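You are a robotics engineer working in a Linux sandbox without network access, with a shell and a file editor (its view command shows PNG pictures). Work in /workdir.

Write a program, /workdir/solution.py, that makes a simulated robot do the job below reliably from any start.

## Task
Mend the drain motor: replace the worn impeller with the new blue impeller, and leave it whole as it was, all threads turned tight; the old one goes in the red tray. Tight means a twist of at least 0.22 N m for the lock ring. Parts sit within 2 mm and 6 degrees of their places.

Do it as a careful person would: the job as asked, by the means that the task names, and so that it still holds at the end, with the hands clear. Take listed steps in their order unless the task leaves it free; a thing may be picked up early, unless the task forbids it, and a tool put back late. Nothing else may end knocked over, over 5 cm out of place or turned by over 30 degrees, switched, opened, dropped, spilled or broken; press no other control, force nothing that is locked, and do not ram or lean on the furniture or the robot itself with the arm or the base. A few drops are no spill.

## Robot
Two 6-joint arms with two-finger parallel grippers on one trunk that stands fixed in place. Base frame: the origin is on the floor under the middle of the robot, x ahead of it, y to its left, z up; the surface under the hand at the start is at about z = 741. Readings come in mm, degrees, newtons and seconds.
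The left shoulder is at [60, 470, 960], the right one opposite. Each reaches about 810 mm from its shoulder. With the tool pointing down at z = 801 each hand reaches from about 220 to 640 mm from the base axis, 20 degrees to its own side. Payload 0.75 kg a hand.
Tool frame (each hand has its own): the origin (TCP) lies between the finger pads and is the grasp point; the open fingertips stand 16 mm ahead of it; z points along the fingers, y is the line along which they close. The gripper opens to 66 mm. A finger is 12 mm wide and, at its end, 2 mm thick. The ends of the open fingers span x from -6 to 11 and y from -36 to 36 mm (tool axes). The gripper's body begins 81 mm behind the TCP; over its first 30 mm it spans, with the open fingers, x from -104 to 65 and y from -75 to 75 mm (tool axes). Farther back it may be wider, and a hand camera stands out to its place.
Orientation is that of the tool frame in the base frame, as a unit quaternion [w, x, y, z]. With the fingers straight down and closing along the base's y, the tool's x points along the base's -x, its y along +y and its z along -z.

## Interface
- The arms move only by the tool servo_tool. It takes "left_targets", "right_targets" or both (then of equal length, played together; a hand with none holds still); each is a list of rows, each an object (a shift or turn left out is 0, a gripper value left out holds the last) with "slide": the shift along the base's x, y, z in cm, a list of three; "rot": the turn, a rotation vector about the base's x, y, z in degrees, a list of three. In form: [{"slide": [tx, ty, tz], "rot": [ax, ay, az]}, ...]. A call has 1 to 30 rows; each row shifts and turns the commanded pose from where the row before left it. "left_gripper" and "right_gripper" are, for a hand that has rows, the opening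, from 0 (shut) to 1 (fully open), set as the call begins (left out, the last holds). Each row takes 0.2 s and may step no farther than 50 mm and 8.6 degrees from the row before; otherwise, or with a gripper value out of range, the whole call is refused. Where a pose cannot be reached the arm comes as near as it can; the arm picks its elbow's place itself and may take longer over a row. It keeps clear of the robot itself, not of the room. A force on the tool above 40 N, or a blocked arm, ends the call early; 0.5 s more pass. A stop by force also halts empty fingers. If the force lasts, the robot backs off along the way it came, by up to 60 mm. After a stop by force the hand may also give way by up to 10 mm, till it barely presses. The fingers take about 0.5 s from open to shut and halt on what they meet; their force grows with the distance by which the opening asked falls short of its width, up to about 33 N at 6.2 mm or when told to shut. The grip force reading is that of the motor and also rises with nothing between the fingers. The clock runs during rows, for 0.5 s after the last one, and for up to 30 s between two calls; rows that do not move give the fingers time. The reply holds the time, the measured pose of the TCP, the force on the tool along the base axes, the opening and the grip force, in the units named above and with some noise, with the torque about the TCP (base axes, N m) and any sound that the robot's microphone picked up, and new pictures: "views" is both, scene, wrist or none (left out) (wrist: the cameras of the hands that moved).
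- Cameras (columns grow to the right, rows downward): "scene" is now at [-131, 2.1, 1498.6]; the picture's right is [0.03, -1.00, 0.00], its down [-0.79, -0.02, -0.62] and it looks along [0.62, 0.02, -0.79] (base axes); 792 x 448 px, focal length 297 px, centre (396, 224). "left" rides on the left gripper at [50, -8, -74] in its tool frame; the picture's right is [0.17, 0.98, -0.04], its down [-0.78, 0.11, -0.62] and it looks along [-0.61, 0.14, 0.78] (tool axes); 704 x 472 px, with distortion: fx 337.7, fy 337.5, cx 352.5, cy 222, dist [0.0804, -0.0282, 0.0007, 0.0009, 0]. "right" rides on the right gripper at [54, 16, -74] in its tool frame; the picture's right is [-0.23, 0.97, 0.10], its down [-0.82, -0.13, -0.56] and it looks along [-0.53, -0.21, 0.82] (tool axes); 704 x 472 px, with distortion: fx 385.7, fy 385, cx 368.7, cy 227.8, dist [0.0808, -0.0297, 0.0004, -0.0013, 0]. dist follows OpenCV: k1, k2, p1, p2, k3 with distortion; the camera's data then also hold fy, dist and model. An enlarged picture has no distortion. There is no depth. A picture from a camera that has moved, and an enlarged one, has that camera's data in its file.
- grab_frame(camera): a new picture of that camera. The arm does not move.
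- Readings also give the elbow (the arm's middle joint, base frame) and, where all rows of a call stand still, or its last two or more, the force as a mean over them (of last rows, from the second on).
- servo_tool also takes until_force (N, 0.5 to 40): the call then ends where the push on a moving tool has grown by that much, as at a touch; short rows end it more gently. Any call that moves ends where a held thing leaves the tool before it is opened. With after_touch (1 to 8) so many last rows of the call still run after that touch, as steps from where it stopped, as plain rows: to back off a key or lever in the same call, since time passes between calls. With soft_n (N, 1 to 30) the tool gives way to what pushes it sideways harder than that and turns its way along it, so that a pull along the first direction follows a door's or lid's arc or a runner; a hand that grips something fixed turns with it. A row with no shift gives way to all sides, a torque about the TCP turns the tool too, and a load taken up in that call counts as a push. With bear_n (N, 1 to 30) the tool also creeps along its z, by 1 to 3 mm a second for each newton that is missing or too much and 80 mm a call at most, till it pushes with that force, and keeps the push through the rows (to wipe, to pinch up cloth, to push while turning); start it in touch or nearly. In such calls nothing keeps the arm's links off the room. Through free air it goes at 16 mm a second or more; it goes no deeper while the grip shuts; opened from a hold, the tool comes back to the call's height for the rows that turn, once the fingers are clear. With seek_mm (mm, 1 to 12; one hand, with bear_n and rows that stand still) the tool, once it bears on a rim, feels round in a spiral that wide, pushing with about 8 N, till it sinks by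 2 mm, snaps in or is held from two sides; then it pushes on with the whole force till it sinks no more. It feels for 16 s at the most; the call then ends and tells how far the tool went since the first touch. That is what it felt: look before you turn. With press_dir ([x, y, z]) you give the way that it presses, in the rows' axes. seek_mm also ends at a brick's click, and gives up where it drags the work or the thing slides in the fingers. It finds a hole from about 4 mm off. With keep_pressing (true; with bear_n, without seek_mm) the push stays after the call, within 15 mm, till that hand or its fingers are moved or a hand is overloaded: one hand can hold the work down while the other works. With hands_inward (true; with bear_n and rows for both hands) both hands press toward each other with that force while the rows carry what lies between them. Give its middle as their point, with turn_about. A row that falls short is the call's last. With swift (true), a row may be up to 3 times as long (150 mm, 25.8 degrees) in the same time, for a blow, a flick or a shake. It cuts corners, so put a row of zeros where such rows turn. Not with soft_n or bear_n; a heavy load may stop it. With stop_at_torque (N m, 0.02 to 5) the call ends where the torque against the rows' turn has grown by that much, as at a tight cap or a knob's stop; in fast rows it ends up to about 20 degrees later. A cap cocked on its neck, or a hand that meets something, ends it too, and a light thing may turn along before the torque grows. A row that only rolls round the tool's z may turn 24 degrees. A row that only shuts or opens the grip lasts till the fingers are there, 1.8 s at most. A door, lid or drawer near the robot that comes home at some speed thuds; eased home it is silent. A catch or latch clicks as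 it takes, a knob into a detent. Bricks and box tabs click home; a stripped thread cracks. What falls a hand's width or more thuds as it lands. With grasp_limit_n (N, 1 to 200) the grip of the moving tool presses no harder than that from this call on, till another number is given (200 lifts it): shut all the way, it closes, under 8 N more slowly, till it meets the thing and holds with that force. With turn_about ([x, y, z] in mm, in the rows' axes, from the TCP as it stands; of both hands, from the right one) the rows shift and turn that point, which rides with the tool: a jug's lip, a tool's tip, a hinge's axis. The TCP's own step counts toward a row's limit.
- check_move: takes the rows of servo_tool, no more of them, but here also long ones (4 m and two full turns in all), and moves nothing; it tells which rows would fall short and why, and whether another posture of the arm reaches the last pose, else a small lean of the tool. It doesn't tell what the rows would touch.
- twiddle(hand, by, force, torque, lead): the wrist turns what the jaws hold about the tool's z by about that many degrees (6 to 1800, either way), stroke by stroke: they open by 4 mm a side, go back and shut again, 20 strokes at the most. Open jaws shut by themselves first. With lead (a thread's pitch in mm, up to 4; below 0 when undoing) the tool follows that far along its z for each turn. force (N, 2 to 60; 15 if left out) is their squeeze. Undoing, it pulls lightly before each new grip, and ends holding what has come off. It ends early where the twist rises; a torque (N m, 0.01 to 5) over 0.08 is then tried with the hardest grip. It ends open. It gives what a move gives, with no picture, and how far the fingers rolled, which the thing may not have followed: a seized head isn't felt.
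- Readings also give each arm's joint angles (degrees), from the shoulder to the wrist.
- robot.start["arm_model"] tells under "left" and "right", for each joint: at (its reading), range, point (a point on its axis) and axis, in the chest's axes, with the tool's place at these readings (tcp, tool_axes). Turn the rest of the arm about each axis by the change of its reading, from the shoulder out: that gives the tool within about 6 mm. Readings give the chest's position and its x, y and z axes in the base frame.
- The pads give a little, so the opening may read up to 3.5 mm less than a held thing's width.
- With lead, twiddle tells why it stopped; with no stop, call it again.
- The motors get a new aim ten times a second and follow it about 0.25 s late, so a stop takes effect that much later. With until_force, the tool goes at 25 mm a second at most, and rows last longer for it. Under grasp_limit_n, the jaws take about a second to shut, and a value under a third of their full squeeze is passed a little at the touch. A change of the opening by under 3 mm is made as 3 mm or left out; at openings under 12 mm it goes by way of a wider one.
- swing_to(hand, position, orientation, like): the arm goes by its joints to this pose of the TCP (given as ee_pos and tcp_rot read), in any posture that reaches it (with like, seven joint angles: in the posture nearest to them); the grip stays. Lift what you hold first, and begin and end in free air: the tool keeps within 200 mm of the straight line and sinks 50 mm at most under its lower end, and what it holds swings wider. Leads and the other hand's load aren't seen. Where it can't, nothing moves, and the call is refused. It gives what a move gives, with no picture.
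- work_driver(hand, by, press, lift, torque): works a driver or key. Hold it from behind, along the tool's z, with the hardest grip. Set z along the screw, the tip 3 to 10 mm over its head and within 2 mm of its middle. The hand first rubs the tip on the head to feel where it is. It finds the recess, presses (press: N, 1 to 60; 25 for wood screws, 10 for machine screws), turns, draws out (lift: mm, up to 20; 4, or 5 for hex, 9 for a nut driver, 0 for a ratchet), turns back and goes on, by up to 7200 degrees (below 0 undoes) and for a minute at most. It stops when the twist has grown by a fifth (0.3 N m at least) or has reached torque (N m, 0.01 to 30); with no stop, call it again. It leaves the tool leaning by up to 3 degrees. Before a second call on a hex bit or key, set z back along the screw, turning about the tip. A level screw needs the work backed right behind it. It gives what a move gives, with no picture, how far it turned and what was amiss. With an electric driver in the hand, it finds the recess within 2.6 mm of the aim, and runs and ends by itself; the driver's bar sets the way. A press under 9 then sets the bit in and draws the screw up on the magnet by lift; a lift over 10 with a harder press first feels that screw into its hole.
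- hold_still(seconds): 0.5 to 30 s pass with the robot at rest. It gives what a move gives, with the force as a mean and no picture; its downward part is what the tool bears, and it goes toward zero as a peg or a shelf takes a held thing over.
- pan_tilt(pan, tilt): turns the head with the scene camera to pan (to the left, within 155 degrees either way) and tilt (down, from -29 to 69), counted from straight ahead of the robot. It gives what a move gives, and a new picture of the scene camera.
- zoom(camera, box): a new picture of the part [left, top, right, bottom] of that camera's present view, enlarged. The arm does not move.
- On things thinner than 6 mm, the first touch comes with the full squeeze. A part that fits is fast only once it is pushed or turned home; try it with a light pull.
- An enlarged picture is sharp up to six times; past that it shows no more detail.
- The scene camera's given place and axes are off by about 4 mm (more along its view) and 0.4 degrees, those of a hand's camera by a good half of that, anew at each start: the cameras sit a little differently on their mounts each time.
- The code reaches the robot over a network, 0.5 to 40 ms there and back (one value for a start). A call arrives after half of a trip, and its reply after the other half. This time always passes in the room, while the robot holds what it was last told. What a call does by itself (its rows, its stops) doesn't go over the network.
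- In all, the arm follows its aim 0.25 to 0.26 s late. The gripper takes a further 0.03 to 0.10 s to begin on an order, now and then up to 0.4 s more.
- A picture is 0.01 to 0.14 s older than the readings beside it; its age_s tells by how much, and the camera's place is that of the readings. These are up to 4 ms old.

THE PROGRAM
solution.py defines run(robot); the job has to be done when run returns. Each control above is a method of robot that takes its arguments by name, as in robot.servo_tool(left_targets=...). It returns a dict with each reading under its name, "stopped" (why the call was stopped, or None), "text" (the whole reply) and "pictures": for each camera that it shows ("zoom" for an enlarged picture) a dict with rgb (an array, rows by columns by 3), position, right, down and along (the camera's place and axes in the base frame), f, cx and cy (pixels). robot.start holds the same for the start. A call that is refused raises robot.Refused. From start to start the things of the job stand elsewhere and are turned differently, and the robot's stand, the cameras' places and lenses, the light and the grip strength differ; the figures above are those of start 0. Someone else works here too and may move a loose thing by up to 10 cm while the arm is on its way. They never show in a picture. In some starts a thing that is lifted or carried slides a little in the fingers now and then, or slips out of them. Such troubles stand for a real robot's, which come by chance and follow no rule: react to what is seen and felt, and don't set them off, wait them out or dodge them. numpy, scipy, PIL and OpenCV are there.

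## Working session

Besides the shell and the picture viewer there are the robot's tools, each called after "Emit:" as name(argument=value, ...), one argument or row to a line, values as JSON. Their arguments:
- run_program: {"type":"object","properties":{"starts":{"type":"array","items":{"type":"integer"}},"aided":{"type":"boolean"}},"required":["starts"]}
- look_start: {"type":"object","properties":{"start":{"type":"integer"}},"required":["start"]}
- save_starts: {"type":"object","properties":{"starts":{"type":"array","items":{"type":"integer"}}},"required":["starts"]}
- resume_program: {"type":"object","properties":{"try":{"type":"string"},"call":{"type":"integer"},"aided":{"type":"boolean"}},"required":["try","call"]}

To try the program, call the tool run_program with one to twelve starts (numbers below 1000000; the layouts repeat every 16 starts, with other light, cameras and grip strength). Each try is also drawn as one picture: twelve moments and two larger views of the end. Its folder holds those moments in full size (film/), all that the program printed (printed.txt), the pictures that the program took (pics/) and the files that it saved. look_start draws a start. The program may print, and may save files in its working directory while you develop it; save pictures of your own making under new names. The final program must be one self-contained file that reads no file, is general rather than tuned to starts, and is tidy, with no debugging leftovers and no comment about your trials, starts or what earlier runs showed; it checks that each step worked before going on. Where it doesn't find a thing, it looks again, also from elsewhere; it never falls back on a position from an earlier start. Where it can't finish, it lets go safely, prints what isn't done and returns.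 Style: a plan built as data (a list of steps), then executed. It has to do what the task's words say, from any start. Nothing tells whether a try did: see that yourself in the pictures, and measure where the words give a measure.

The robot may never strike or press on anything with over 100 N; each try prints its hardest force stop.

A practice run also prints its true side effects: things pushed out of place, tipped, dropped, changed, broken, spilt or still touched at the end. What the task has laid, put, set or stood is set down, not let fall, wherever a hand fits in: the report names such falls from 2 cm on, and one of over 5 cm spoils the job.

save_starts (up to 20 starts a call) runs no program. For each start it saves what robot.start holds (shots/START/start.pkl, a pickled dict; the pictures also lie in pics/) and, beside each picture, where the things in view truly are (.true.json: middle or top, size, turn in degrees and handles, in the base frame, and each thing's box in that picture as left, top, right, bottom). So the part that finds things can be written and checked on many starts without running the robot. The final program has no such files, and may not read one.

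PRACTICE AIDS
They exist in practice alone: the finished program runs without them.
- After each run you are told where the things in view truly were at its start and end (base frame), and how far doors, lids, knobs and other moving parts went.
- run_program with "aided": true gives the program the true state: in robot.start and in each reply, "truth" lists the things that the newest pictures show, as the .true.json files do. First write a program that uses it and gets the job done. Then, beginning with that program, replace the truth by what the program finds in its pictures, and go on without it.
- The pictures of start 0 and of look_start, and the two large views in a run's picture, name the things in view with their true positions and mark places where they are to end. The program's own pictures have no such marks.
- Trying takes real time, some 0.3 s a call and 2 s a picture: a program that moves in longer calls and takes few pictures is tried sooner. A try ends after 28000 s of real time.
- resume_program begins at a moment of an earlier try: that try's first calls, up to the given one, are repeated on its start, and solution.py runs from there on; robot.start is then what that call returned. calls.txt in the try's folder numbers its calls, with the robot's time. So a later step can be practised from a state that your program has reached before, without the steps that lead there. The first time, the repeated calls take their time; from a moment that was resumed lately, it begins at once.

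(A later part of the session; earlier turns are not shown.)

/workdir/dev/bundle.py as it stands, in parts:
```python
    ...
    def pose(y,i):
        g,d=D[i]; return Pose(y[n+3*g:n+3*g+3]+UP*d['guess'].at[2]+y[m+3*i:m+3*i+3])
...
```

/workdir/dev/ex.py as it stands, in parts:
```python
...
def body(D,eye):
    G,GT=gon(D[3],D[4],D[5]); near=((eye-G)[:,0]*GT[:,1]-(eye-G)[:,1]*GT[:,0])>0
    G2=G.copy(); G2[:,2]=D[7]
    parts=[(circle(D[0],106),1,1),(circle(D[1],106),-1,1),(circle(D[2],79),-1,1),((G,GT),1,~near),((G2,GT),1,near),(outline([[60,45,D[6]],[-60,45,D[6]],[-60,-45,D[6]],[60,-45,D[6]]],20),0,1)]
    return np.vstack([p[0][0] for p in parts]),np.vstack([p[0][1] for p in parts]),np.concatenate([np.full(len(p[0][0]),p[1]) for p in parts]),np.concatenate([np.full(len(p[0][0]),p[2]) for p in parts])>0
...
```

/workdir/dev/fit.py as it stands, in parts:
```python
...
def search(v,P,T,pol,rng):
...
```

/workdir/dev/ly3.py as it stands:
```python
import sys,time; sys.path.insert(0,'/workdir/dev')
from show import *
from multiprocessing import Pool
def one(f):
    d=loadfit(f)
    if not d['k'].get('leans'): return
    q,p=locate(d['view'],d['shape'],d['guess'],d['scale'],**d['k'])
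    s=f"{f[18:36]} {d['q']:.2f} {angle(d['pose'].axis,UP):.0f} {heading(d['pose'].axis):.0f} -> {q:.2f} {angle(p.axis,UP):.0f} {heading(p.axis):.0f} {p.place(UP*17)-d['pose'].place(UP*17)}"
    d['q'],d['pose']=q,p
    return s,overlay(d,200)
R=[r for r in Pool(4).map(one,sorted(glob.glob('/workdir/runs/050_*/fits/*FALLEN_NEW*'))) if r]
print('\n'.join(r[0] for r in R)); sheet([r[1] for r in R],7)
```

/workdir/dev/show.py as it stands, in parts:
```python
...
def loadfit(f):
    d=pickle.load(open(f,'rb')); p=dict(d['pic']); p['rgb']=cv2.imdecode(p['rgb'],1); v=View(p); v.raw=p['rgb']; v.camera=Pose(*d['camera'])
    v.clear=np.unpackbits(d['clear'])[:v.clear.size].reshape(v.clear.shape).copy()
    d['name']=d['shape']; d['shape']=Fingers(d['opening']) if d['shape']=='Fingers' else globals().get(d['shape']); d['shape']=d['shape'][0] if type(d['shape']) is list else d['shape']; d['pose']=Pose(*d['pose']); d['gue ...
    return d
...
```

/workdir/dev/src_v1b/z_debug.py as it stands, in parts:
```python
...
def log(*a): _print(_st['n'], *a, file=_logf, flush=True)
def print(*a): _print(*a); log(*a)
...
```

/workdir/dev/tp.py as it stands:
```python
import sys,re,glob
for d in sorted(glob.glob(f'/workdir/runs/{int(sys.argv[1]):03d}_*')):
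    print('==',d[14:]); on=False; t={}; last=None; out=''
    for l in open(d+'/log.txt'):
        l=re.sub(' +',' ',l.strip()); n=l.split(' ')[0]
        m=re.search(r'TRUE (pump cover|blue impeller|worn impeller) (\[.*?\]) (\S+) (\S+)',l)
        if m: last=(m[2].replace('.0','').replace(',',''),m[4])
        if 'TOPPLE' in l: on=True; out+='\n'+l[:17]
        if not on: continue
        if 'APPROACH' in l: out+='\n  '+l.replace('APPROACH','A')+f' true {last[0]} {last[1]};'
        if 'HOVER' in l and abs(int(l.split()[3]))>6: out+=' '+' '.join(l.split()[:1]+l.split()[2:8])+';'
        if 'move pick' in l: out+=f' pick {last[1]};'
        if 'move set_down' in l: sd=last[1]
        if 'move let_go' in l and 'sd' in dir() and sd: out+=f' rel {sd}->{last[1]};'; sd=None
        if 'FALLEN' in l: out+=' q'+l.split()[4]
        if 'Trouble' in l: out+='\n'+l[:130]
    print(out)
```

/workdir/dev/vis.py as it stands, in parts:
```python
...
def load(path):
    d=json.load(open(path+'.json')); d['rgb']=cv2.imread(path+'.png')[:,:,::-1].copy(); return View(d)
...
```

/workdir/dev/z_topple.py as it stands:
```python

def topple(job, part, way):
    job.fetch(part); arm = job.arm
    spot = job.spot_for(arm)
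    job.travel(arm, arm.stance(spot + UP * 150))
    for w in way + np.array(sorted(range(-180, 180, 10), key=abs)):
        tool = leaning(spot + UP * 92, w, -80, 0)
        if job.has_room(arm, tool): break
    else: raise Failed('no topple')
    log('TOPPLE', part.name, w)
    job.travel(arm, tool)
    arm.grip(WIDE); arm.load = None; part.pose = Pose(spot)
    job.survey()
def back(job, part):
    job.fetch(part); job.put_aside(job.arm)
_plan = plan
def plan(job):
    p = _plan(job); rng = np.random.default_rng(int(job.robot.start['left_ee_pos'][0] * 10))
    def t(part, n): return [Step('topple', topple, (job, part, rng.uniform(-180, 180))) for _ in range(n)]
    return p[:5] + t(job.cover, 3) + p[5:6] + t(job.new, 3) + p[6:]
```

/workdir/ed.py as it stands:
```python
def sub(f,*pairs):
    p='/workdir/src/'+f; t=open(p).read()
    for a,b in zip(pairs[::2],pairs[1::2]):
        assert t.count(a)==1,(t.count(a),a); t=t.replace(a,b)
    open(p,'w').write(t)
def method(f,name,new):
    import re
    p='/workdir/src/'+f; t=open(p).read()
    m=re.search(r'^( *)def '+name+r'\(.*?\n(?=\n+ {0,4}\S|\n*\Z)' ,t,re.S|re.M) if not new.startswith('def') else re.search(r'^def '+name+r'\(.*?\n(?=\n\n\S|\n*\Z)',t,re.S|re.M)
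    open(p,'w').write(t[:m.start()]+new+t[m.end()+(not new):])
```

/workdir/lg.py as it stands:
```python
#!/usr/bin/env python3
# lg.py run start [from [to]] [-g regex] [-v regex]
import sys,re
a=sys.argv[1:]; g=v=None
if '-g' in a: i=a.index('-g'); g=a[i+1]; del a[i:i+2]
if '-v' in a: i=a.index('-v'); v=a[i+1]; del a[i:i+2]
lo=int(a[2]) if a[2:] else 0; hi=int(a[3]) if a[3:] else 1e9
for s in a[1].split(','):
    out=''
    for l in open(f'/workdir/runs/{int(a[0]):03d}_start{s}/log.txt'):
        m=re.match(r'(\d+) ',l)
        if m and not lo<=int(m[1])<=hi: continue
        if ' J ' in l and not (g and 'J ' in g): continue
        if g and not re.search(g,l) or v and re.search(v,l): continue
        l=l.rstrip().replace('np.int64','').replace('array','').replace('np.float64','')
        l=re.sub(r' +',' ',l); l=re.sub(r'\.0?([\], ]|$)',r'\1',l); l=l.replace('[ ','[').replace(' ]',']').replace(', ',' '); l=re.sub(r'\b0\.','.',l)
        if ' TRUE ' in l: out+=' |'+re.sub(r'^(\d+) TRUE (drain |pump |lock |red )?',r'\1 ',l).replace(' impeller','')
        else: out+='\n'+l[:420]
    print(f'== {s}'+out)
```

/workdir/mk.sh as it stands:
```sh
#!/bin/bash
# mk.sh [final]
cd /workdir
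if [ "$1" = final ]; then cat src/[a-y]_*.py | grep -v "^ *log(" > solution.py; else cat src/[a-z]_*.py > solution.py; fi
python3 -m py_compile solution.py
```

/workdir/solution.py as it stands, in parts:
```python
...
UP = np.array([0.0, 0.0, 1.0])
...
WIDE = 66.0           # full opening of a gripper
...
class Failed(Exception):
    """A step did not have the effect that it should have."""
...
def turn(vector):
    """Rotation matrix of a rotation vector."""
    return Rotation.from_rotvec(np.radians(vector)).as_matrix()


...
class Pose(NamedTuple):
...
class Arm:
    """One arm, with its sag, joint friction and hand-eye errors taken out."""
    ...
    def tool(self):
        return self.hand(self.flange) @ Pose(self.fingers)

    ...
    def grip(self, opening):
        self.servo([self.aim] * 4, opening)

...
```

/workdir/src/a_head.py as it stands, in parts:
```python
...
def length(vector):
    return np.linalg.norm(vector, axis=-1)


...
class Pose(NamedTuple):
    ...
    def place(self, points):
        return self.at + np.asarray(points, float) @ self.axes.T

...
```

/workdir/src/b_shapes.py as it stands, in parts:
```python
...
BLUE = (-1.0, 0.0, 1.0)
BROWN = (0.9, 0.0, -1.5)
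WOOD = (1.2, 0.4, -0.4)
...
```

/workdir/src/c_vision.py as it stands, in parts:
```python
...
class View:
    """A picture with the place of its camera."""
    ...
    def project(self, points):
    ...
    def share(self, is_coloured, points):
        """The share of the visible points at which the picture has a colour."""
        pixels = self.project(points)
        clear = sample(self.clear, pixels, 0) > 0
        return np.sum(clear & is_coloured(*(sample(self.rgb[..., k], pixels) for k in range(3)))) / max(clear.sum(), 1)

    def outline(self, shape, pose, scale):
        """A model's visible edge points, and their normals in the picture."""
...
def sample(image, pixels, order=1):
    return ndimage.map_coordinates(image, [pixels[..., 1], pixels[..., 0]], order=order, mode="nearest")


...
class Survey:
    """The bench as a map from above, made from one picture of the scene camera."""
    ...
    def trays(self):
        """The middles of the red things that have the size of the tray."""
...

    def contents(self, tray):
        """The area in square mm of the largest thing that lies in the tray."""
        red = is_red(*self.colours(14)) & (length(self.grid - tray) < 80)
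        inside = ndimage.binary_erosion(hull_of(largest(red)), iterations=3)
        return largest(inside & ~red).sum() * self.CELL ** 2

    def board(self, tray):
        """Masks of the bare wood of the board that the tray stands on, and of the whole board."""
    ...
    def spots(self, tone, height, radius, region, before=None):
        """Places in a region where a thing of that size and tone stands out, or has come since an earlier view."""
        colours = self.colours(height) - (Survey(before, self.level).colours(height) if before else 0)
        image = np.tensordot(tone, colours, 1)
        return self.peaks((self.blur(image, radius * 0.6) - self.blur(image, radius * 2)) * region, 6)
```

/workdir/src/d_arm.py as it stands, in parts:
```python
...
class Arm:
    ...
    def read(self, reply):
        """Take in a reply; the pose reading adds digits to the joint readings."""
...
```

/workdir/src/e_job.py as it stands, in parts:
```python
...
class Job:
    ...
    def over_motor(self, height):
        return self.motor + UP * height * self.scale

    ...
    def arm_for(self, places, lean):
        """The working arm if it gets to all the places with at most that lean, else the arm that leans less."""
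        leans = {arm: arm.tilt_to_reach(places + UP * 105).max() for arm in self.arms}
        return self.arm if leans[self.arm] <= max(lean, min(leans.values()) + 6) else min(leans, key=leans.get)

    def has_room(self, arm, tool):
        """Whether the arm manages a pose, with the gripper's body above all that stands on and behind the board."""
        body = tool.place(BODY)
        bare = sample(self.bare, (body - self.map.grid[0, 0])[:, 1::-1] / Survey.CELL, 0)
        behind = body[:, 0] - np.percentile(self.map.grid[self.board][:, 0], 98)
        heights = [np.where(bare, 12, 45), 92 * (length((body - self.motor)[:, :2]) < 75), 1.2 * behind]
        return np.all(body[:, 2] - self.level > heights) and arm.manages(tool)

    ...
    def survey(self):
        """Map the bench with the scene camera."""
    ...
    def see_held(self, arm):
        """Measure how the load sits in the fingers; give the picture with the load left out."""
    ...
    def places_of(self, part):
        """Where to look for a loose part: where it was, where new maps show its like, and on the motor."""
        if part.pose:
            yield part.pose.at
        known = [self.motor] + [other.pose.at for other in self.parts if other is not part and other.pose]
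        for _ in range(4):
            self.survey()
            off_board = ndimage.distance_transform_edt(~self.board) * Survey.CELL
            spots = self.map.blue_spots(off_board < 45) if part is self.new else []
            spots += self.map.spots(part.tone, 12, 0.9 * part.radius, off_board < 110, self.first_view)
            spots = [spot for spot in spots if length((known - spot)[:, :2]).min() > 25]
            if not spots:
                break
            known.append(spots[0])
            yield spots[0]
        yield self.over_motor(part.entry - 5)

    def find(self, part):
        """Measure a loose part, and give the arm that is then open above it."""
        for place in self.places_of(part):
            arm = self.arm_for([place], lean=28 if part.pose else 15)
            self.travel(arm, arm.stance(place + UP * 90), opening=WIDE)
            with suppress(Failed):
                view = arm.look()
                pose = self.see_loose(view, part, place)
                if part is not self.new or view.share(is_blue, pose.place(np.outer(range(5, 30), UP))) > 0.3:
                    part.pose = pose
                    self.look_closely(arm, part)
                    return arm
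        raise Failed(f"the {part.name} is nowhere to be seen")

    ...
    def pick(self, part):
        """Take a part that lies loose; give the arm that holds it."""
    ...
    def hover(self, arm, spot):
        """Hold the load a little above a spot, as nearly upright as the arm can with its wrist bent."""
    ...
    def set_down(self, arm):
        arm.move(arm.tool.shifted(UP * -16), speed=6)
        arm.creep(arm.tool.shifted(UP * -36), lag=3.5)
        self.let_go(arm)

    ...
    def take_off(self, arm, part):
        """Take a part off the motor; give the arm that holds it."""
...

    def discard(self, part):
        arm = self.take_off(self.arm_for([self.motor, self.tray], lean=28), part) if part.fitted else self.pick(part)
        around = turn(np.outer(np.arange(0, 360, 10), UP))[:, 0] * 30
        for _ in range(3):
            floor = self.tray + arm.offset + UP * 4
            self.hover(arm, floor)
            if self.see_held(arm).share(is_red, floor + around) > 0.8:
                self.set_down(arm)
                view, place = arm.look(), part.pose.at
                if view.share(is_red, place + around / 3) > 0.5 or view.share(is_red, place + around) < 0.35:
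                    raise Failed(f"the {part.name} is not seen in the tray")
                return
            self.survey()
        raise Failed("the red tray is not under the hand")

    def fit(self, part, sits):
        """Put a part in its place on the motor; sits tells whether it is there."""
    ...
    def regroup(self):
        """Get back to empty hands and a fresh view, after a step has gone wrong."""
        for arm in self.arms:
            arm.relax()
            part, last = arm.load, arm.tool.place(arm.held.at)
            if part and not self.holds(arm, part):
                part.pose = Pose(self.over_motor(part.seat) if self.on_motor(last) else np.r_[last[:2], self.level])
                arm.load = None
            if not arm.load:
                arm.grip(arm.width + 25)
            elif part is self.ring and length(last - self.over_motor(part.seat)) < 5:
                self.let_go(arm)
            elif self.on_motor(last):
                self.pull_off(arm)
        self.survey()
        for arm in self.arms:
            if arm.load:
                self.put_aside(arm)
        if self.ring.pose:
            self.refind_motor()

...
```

View /workdir/pics/b3.png

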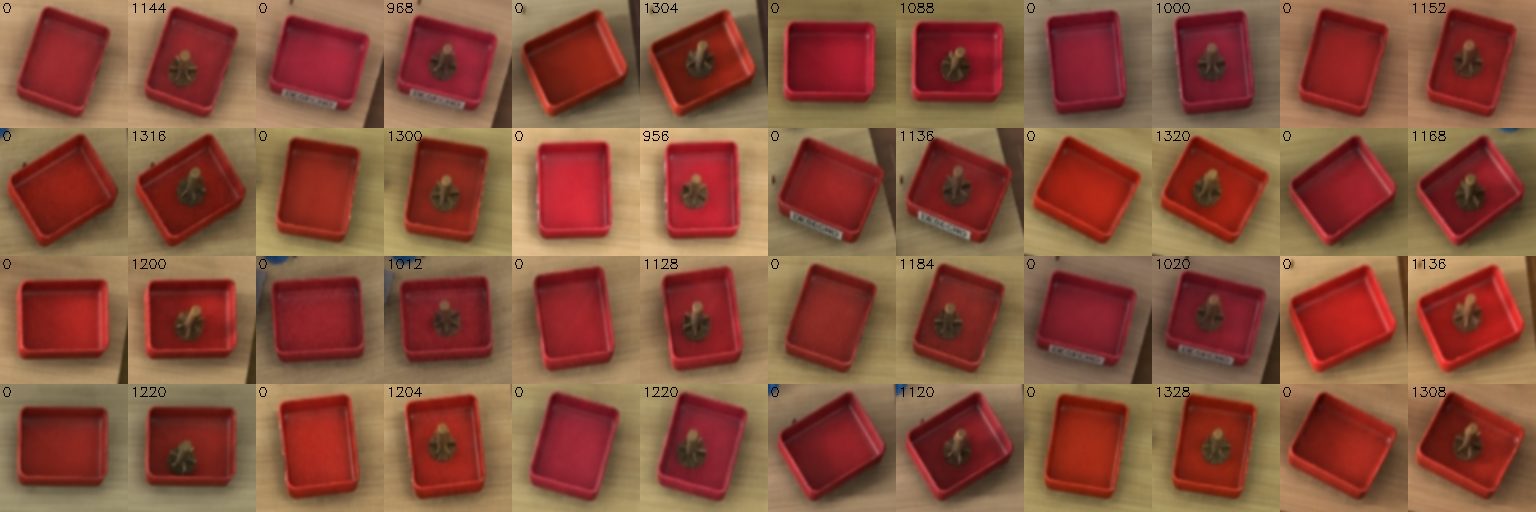

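```bash
cd /workdir && cat > /tmp/e6.py <<'E'
from ed import *
method('e_job.py', 'discard', '''    def discard(self, part):
        if not part.fitted and self.map.filled(self.tray):
            return
        arm = self.take_off(self.arm_for([self.motor, self.tray], lean=28), part) if part.fitted else self.pick(part)
        around = turn(np.outer(np.arange(0, 360, 10), UP))[:, 0] * 30
        for _ in range(3):
            floor = self.tray + arm.offset + UP * 4
            self.hover(arm, floor)
            if self.see_held(arm).share(is_red, floor + around) > 0.8:
                self.set_down(arm)
            self.survey()
            if not arm.load:
                break
        if arm.load or not self.map.filled(self.tray):
            raise Failed(f"the {part.name} is not in the tray")
''')
sub('c_vision.py', '''    def contents(self, tray):
        """The area in square mm of the largest thing that lies in the tray."""''', '''    def filled(self, tray):
        """Whether something lies in the tray."""''', 'sum() * self.CELL ** 2\n', 'sum() * self.CELL ** 2 > 350\n')
sub('e_job.py', '''np.r_[last[:2], self.level])
                arm.load = None
''', '''np.r_[last[:2], self.level])
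                part.fitted = part.fitted and last[2] < self.over_motor(part.entry)[2]
                arm.load = None
''')
E
PYTHONPATH=. python3 /tmp/e6.py && sed -i "s/return p\[:5\] + .*/return p[:5] + t(job.cover, 1) + [Step('w', job.set_aside, (job.worn,))] + t(job.worn, 1) + p[5:6] + t(job.new, 3) + p[6:]/" dev/z_topple.py && ./mk.sh && cat dev/z_topple.py >> solution.py && awk 'length>120' src/[a-y]*.py | grep -v "log("
```

```text
(no output)
```

Emit:
run_program(
  starts=[48,50,52],
  aided=true,
)

```text
start 48: the program ran to its end; ended at 781 s after 465 calls; force stops 0; side effects: dp worn was dropped, not set down; picture: runs/051_start48/film.png
truly, at the start (base frame, mm): drain motor middle [390.0, 101.0, 786.0], turned -80.0 degrees; blue impeller middle [516.0, -56.0, 768.0], turned -17.0 degrees; pump cover middle [390.0, 101.0, 833.0], turned -80.0 degrees; lock ring middle [390.0, 101.0, 819.0], turned -80.0 degrees; worn impeller middle [390.0, 101.0, 818.0], turned -80.0 degrees; scrap top [388.0, -94.0, 755.0], turned -19.0 degrees; drain motor parts board middle [381.0, 61.0, 751.0], turned -93.0 degrees; red tray middle [388.0, -94.0, 762.0], turned -19.0 degrees; drain motor leaflet middle [705.0, 67.0, 873.0], turned -92.0 degrees
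truly, at the end (base frame, mm): drain motor middle [388.0, 102.0, 786.0], turned -82.0 degrees; blue impeller middle [516.0, -56.0, 768.0], turned -17.0 degrees; pump cover middle [294.0, 3.0, 769.0], turned -100.0 degrees; lock ring middle [362.0, 244.0, 759.0], turned 155.0 degrees; worn impeller middle [331.0, 205.0, 763.0], turned 96.0 degrees; scrap top [388.0, -93.0, 755.0], turned -19.0 degrees; red tray middle [388.0, -93.0, 762.0], turned -19.0 degrees
Trouble in 'lay the worn impeller in the red tray': the fingers missed the worn impeller
Trouble in 'lay the worn impeller in the red tray': the fingers missed the worn impeller
Trouble in 'lay the worn impeller in the red tray': the fingers missed the worn impeller
Trouble in 'lay the worn impeller in the red tray': the fingers missed the worn impeller
Trouble in 'lay the worn impeller in the red tray': the fingers missed the worn impeller
Not done: lay the worn impeller in the red tray; topple; topple; topple; push the blue impeller onto the shaft; put the pump cover back; put the lock ring back; turn the lock ring tight; leave the motor in its place, with the hands clear

start 50: the program ran to its end; ended at 1688 s after 1044 calls; force stops 0; side effects: none; picture: runs/051_start50/film.png
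truly, at the start (base frame, mm): drain motor middle [365.0, 91.0, 785.0], turned -53.0 degrees; blue impeller middle [516.0, 51.0, 767.0], turned 129.0 degrees; pump cover middle [365.0, 91.0, 832.0], turned -53.0 degrees; lock ring middle [365.0, 91.0, 818.0], turned -53.0 degrees; worn impeller middle [365.0, 91.0, 817.0], turned -53.0 degrees; scrap top [405.0, -123.0, 754.0], turned 115.0 degrees; red tray middle [405.0, -123.0, 761.0], turned 115.0 degrees; drain motor parts board middle [389.0, 92.0, 750.0], turned -83.0 degrees; drain motor leaflet middle [708.0, 47.0, 873.0], turned -84.0 degrees
truly, at the end (base frame, mm): drain motor middle [363.0, 93.0, 785.0], turned -55.0 degrees; blue impeller middle [363.0, 92.0, 817.0], turned 95.0 degrees; pump cover middle [362.0, 92.0, 832.0], turned -132.0 degrees; lock ring middle [363.0, 93.0, 818.0], turned -108.0 degrees; worn impeller middle [403.0, -144.0, 766.0], turned 67.0 degrees; scrap top [405.0, -123.0, 754.0], turned 114.0 degrees; red tray middle [405.0, -123.0, 761.0], turned 114.0 degrees; drain motor parts board middle [389.0, 92.0, 750.0], turned -83.0 degrees
Trouble in 'topple': no topple
Trouble in 'put the pump cover back': the fingers missed the pump cover
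Trouble in 'put the pump cover back': the fingers missed the pump cover
Trouble in 'put the pump cover back': the fingers missed the pump cover
The drain motor is mended.

start 52: the program ran to its end; ended at 1459 s after 886 calls; force stops 0; side effects: none; picture: runs/051_start52/film.png
truly, at the start (base frame, mm): drain motor middle [397.0, 197.0, 799.0], turned -76.0 degrees; blue impeller middle [576.0, -1.0, 781.0], turned 150.0 degrees; pump cover middle [397.0, 197.0, 845.0], turned -76.0 degrees; lock ring middle [397.0, 197.0, 831.0], turned -76.0 degrees; worn impeller middle [397.0, 197.0, 830.0], turned -76.0 degrees; scrap top [433.0, -13.0, 769.0], turned -174.0 degrees; red tray middle [433.0, -13.0, 776.0], turned -174.0 degrees; drain motor parts board middle [444.0, 189.0, 765.0], turned -86.0 degrees
truly, at the end (base frame, mm): drain motor middle [395.0, 198.0, 799.0], turned -77.0 degrees; blue impeller middle [395.0, 198.0, 830.0], turned -178.0 degrees; pump cover middle [395.0, 198.0, 845.0], turned -171.0 degrees; lock ring middle [395.0, 198.0, 831.0], turned 8.0 degrees; worn impeller middle [448.0, -19.0, 781.0], turned -139.0 degrees; scrap top [433.0, -13.0, 769.0], turned -174.0 degrees; drain motor parts board middle [444.0, 189.0, 765.0], turned -86.0 degrees
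Trouble in 'topple': no topple
The drain motor is mended.
```

```bash
cd /workdir && python3 dev/tp.py 51 | cut -c1-170; n=$(grep -m1 "missed the worn" runs/051_start48/log.txt | cut -d' ' -f1); ./lg.py 51 48 $((n-14)) $n -v "rise|travel" | cut -c1-170;  n=$(grep -m1 "missed the pump" runs/051_start50/log.txt | cut -d' ' -f1); ./lg.py 51 50 $((n-14)) $((n+3)) -v "rise|travel" | cut -c1-170
```

```text
== 051_start48

174 TOPPLE pump c rel 0->0; pick 0;
235 TOPPLE worn i q0.42 q0.23 q0.54
281 Trouble in 'lay the worn impeller in the red tray': the fingers missed the worn impeller q0.53 q0.22 q0.53
  318 A (30, 0) 58 -170 [355.7 235.6 766. ] true [332 205 763] 113; q0.30
331 Trouble in 'lay the worn impeller in the red tray': the fingers missed the worn impeller q0.68
354 Trouble in 'lay the worn impeller in the red tray': the fingers missed the worn impeller q0.60 q0.18 q0.54
  391 A (30, 0) 56 -164 [350.8 238.2 766.8] true [331 205 763] 114; q0.40
400 Trouble in 'lay the worn impeller in the red tray': the fingers missed the worn impeller q0.58 q0.22 q0.50
  438 A (30, 0) 56 -167 [350.1 238.9 767.3] true [331 205 763] 114; q0.22
449 Trouble in 'lay the worn impeller in the red tray': the fingers missed the worn impeller
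== 051_start50

196 TOPPLE pump c rel 0->0; pick 0;
257 TOPPLE worn i q0.46
  270 A (24, 0) 118 74 [440.5 261.1 761.8] true [440 262 763] 117; q0.71 pick 117; 285 slant 93 lean 31 left 62; rel 60->113; pick 1; 318 slant 10 lean 10 left 0; rel 1->
347 TOPPLE blue i q0.55
  360 A (24, 0) 116 72 [439.2 260.5 759.8] true [438 261 762] 113; q0.68 pick 114; 371 slant 89 lean 47 left 42; rel 41->0; pick 0;
401 TOPPLE blue i q0.51
  414 A (24, 0) 115 -100 [387.2 358.2 759.2] true [387 360 762] 113; q0.70 pick 114; 433 slant 89 lean 47 left 42; rel 41->0; pick 0;
465 TOPPLE blue i q0.61
  478 A (24, 0) 115 -54 [427.9 327.2 760.8] true [427 330 762] 113; q0.68 pick 114; 493 slant 90 lean 47 left 43; rel 43->0; pick 1; q0.48
  567 A (24, 0) 111 -159 [291.6 198.7 769. ] true [363 91 817] 1; q0.48
585 Trouble in 'put the pump cover back': the fingers missed the pump cover q0.50
  603 A (24, 0) 112 -151 [289.9 202.4 768.4] true [289 204 768] 112; q0.43
623 Trouble in 'put the pump cover back': the fingers missed the pump cover q0.49
  641 A (24, 0) 111 -177 [296.1 183.7 770. ] true [295 186 768] 112; q0.49
657 Trouble in 'put the pump cover back': the fingers missed the pump cover q0.19 q0.48
  685 A (0, 180) 112 146 [292. 149.4 762.1] true [288 157 768] 112; q0.49 pick 111; 702 slant -114 lean 0 left 114; rel 112->112; q0.46
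  720 A (24, 0) 111 94 [470.7 169.8 769.6] true [471 175 768] 112; q0.46 pick 111; 735 slant 87 lean 47 left 40; rel 40->0; pick 0; pick 0;
== 051_start52

194 TOPPLE pump c rel 1->1; pick 0;
251 TOPPLE worn i q0.32 q0.17 q0.81
  284 A (24, 0) 114 62 [400.6 377.2 778. ] true [398 375 777] 113; q0.73 pick 114; 293 slant 89 lean 8 left 81; rel 81->114; pick 1; 330 slant 33 lean 29 left 4; rel 6->0
361 TOPPLE blue i q0.24 q0.65
  383 A (24, 0) 114 79 [413.7 371.7 778.1] true [412 369 777] 113; q0.56 pick 111; 396 slant 90 lean 47 left 43; rel 41->0; pick 0;
431 TOPPLE blue i q0.63
  444 A (24, 0) 115 97 [504.9 384.3 777.5] true [503 382 777] 113; q0.71 pick 113; 455 slant 90 lean 47 left 43; rel 42->0; pick 0;
483 TOPPLE blue i q0.55
  496 A (24, 0) 111 -102 [403. 446.5 775.4] true [401 446 777] 113; q0.75 pick 113; 508 slant 91 lean 47 left 44; rel 42->0; pick 0; q0.59
  572 A (24, 0) 111 73 [510.8 267.7 786.2] true [397 197 830] 0; q0.44 pick 112; 583 slant 88 lean 41 left 47; rel 46->0; pick 0; pick 1;
== 48
271 fit 48 WORN_IMPELLER .38 [368.5 237.2 757.6] d [-2.2 -1.4 2.3] tilt [-2.7 -2.6]
272 move close_on l [369 237.2 811] at [368 236.5 810.1] F -1 w 27.7
273 trim 1 [-1 -.7 19.1] [-.3 -.1 19.1]
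274 move close_on l [369 237.2 791] at [367.5 237.4 791.8] F 3 w 27.7
280 trim 6 [-1.5 .2 .8] [.1 -.2 .9]
281 Trouble in 'lay the worn impeller in the red tray': the fingers missed the worn impeller
281 STEP free the hands and look again
== 50
571 TEXT None left hand out of reach approached as far as the arm can: row 2 (row 2: the arm would meet the robot's body; short by 4 mm and 0 degrees)
572 move close_on l [269 192 771.4] at [268.7 191.9 791.4] F 0 w 38.6
572 trim 0 [-.3 -.1 20] [-.3 -.1 20]
573 TEXT None left hand out of reach approached as far as the arm can: row 2 (row 2: the arm would meet the robot's body; short by 5 mm and 0 degrees)
574 move close_on l [269 192 771.4] at [268.7 190.9 790.1] F 3 w 38.6
584 trim 10 [-.3 -1.2 18.7] [-1.6 -2.9 17.7] |585 cover [293 197 768] -127 111
585 Trouble in 'put the pump cover back': the fingers missed the pump cover
585 STEP free the hands and look again |586 cover [292 195 768] -117 113 |587 cover [289 205 768] 173 111
```

```bash
cd /workdir && python3 dev/show.py $(ls runs/051_start48/fits/*WORN* | awk -F/ '{split($NF,a,"_"); if (a[1]>240 && a[1]<350) print}' | head -15) && cat > dev/cs.py <<'E'
import sys; sys.path.insert(0,'/workdir/dev')
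from show import *
for r in sorted(glob.glob('/workdir/runs/04[02]_*')):
    out=r[-2:]
    for name,pts in (('OPEN_MOTOR',np.outer(range(68,82),UP)),('LOOSE_RING',turn(np.outer(np.arange(0,360,20),UP))[:,0]*23+UP*17),('COVER',np.outer(range(5,30),UP))):
        fs=sorted(glob.glob(r+f'/fits/*[0-9]_{name}.pkl')); d=loadfit(fs[0 if name=='OPEN_MOTOR' else -4]); v=d['view']; px=v.project(d['pose'].place(pts*d['scale']))
        c=np.array([sample(v.rgb[...,k],px) for k in range(3)]); out+=f'  {name[:5]} R/B {np.percentile(c[0]/c[2],70):.2f} G {np.percentile(c[1],70):3.0f}'
    print(out)
E
python3 dev/cs.py
```

```text
Traceback (most recent call last):
  File "/workdir/dev/cs.py", line 6, in <module>
    fs=sorted(glob.glob(r+f'/fits/*[0-9]_{name}.pkl')); d=loadfit(fs[0 if name=='OPEN_MOTOR' else -4]); v=d['view']; px=v.project(d['pose'].place(pts*d['scale']))
                                                                  ~~^^^^^^^^^^^^^^^^^^^^^^^^^^^^^^^^^
IndexError: list index out of range
```

View /workdir/pics/m.png

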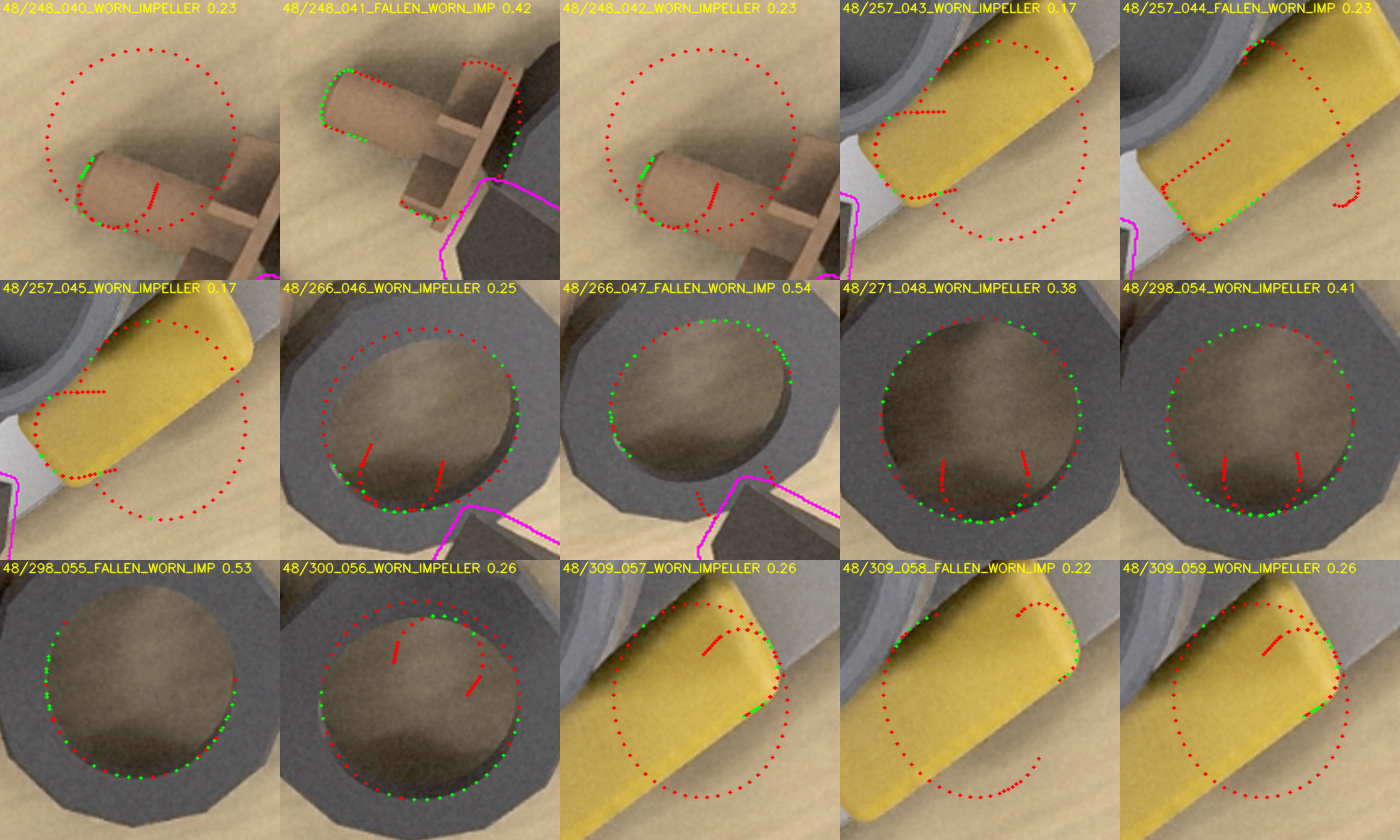

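```bash
cd /workdir && cat > dev/cs.py <<'E'
import sys; sys.path.insert(0,'/workdir/dev')
from show import *
np.set_printoptions(precision=0)
for r in sorted(glob.glob('/workdir/runs/04[02]_*')):
    d=loadfit(sorted(glob.glob(r+f'/fits/*[0-9]_OPEN_MOTOR.pkl'))[0]); v=d['view']; px=v.project(d['pose'].place(np.outer(range(68,82),UP)*d['scale']))
    c=np.median([sample(v.rgb[...,k],px) for k in range(3)],1)
    px=v.project(d['pose'].place(turn(np.outer(np.arange(0,360,5),UP))[:,0]*85)); ok=sample(v.clear,px,0)>0
    b=np.array([sample(v.rgb[...,k],px[ok]) for k in range(3)]); b=np.median(b[:,b[1]>=np.median(b[1])],1)
    print(r[-2:],c,b,'%.2f %.2f'%(c[0]/c[1],b[0]/b[1]),end=' | ')
E
python3 dev/cs.py
```

```text
32 [122.  94.  57.] [181. 158. 126.] 1.31 1.15 | 33 [79. 55. 35.] [212. 172. 130.] 1.45 1.23 | 34 [254. 254. 254.] [208. 180. 136.] 1.00 1.16 | 35 [133.  92.  61.] [156. 126.  87.] 1.45 1.24 | 36 [108.  75.  53.] [158. 130.  98.] 1.45 1.22 | 37 [101.  73.  47.] [143. 121.  88.] 1.37 1.18 | 38 [80. 54. 36.] [172. 131. 102.] 1.47 1.32 | 39 [125.  86.  48.] [190. 153.  95.] 1.44 1.24 | 40 [108.  71.  46.] [203. 151. 115.] 1.53 1.35 | 41 [126.  92.  57.] [180. 157. 104.] 1.37 1.15 | 42 [86. 61. 38.] [184. 156. 119.] 1.41 1.18 | 43 [102.  77.  48.] [132. 118.  79.] 1.32 1.12 | 45 [61. 41. 25.] [205. 167. 134.] 1.49 1.23 | 46 [113.  78.  56.] [168. 146. 109.] 1.45 1.15 | 47 [122.  95.  63.] [176. 152. 114.] 1.29 1.15 | 48 [117.  87.  62.] [189. 162. 120.] 1.34 1.16 | 49 [68. 46. 32.] [158. 135. 117.] 1.47 1.17 | 50 [86. 60. 37.] [203. 181. 133.] 1.45 1.12 | 51 [120.  83.  47.] [178. 144. 103.] 1.44 1.23 | 52 [119.  85.  49.] [183. 150. 111.] 1.40 1.22 | 53 [119.  86.  53.] [182. 150. 101.] 1.38 1.21 | 54 [61. 43. 26.] [171. 154. 121.] 1.41 1.11 | 55 [92. 68. 44.] [151.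 126.  94.] 1.36 1.19 | 58 [54. 38. 18.] [178. 154. 106.] 1.42 1.16 | 
```

```bash
cd /workdir && cat > /tmp/e7.py <<'E'
from ed import *
sub('b_shapes.py', 'BROWN = (0.9, 0.0, -1.5)', 'BROWN = (1.5, -1.9, -0.1)')
sub('e_job.py', '''with the gripper's body above all that stands on and behind the board."""''', '''with the gripper's body above all that stands on and around the board."""''',
'''92 * (length((body - self.motor)[:, :2]) < 75), 1.2 * behind]''', '''92 * (length((body - self.motor)[:, :2]) < 75), 1.2 * behind,
                   90 * (body[:, 0] < Survey.AREA[0][0])]''',
'''                if part is not self.new or view.share(is_blue, pose.place(np.outer(range(5, 30), UP))) > 0.3:
''', '''                if self.may_be(view, part, pose):
''',
'''    def find(self, part):''', '''    def may_be(self, view, part, pose):
        """Whether a fit is not of something else that has a like outline."""
        if part is self.new:
            return view.share(is_blue, pose.place(np.outer(range(5, 30), UP))) > 0.3
        return part is not self.worn or length((pose.at - self.ring.pose.at)[:2]) > 20

    def find(self, part):''',
'''        for _ in range(4):
            self.survey()
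            off_board''', '''        for _ in range(6):
            self.survey()
            off_board''')
E
PYTHONPATH=. python3 /tmp/e7.py; sed -i "s#050_\*/fits/\*FALLEN_NEW#051_*/fits/*FALLEN_WORN#; s/Pool(4)/Pool(2)/" dev/ly3.py; OMP_NUM_THREADS=1 python3 dev/ly3.py | cut -c1-55; cat > dev/sp.py <<'E'
import json,glob,sys,re
for f in ('a_head','b_shapes','c_vision'): exec(open(f'/workdir/src/{f}.py').read())
def V(f):
    p=json.load(open(f[:-3]+'json')); p['rgb']=cv2.imread(f)[...,::-1]; return View(p)
for d,n in (('48',255),('50',270),('52',265)):
    d='runs/051_start'+d
    T=np.array(eval(re.search(r'TRUE red tray (\[.*?\])',open(d+'/log.txt').read())[1]))
    fs=sorted(glob.glob(d+'/pics/???_zoom.png')); f=[f for f in fs if int(f[-12:-9])>n][0]
    S=Survey(V(f),T[2]-14); t=S.trays()[0]; bare,board=S.board(t); off=ndimage.distance_transform_edt(~board)*2
    print(f,[s[:2].astype(int).tolist() for s in S.spots(BROWN,12,16.6,off<110,V(fs[1]))])
E
python3 dev/sp.py
```

```text
start48/fits/248_0 0.42 77 -151 -> 0.38 70 -153 [-3.76 
start48/fits/257_0 0.23 62 -88 -> 0.16 57 127 [ -8.07  
start48/fits/266_0 0.54 9 -21 -> 0.47 114 -138 [-42.57 
start48/fits/298_0 0.53 34 151 -> 0.35 2 -59 [ 8.85 -5.
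start48/fits/309_0 0.22 44 107 -> 0.23 3 57 [ 0.82 -2.5
start48/fits/318_0 0.53 58 -170 -> 0.48 115 -138 [-25.5
start48/fits/349_0 0.68 8 -42 -> 0.33 13 -49 [ 0.39 -1.
start48/fits/371_0 0.60 37 146 -> 0.57 114 -138 [-24.66
start48/fits/382_0 0.18 49 104 -> 0.15 62 124 [ -5.16  
start48/fits/391_0 0.54 56 -164 -> 0.45 115 -138 [-21.1
start48/fits/418_0 0.58 38 158 -> 0.60 115 -138 [-23.62
start48/fits/429_0 0.22 38 113 -> 0.16 57 -109 [ -0.42 
start48/fits/438_0 0.50 56 -167 -> 0.40 115 -138 [-20.5
start50/fits/270_0 0.46 118 74 -> 0.48 118 74 [-0.08  0
start52/fits/264_0 0.32 88 75 -> 0.29 87 75 [-2.65  3.5
start52/fits/275_0 0.17 55 113 -> 0.28 47 -71 [-7.73 -8
start52/fits/284_0 0.81 114 62 -> 0.79 114 62 [-0.04  0
runs/051_start48/pics/281_zoom.png [[436, 110], [336, 210], [282, 30], [288, -28]]
runs/051_start50/pics/304_zoom.png [[458, 258], [428, 108], [302, 172], [440, -146], [422, -64], [380, 204]]
runs/051_start52/pics/296_zoom.png [[390, 358], [450, 210], [440, 318]]
```

View /workdir/pics/m.png

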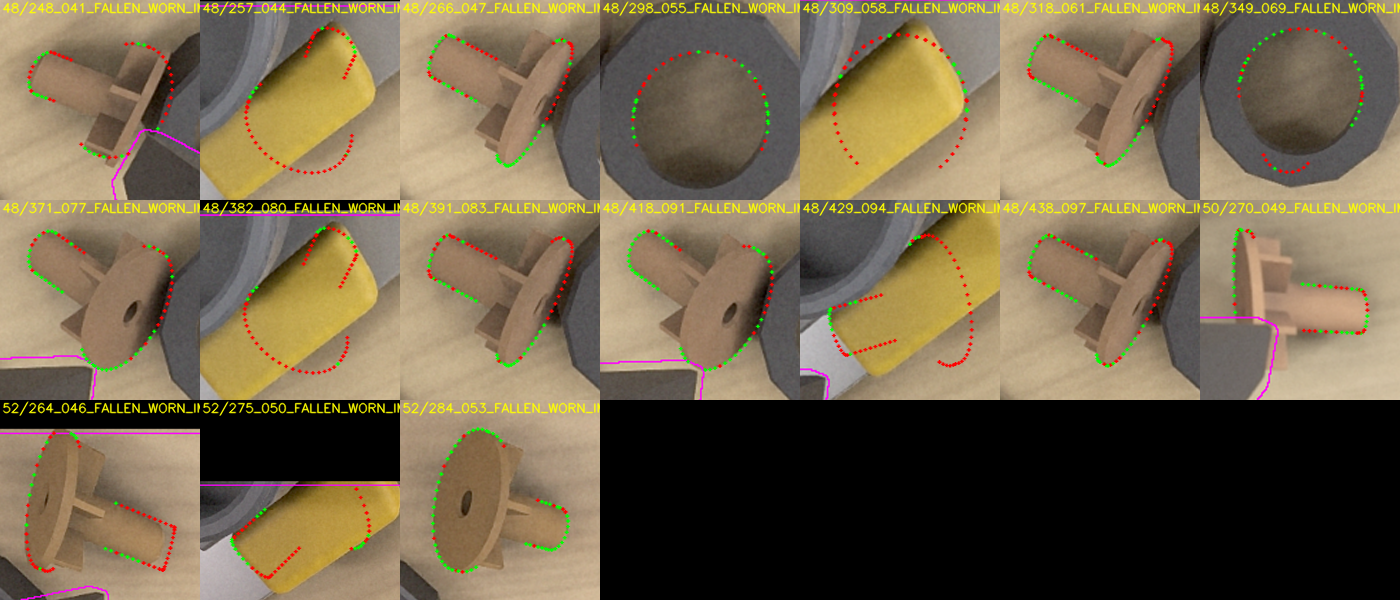

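```bash
cd /workdir && cat > dev/z_drop.py <<'E'

_rng = []; _drops = {}
_move2 = Arm.move
def _md(self, goal, *a, **k):
    if not _rng: _rng.append(np.random.default_rng(int(self.robot.start['left_ee_pos'][0] * 10) + SEED))
    p = self.load
    if p and not p.fitted and k.get('free', True) and _drops.get(p.name, 0) < (2 if 'ring' in p.name else 1) and _rng[0].random() < (0.25 if 'worn' in p.name else 0.13):
        _drops[p.name] = _drops.get(p.name, 0) + 1
        f = _rng[0].random()
        _move2(self, Pose(self.tool.at + f * (goal.at - self.tool.at), goal.axes), *a, **k)
        log('DROP', p.name, _sys._getframe(1).f_code.co_name, _sys._getframe(2).f_code.co_name, self.tool.at)
        self.grip(WIDE); self.robot.hold_still(seconds=0.5); self.grip(0)
        if self.width < 5: raise Failed('dropped ' + p.name)
        raise Failed('caught again ' + p.name)
    _move2(self, goal, *a, **k)
Arm.move = _md
SEED = 0
E
./mk.sh && cat dev/z_drop.py >> solution.py
```

```text
(no output)
```

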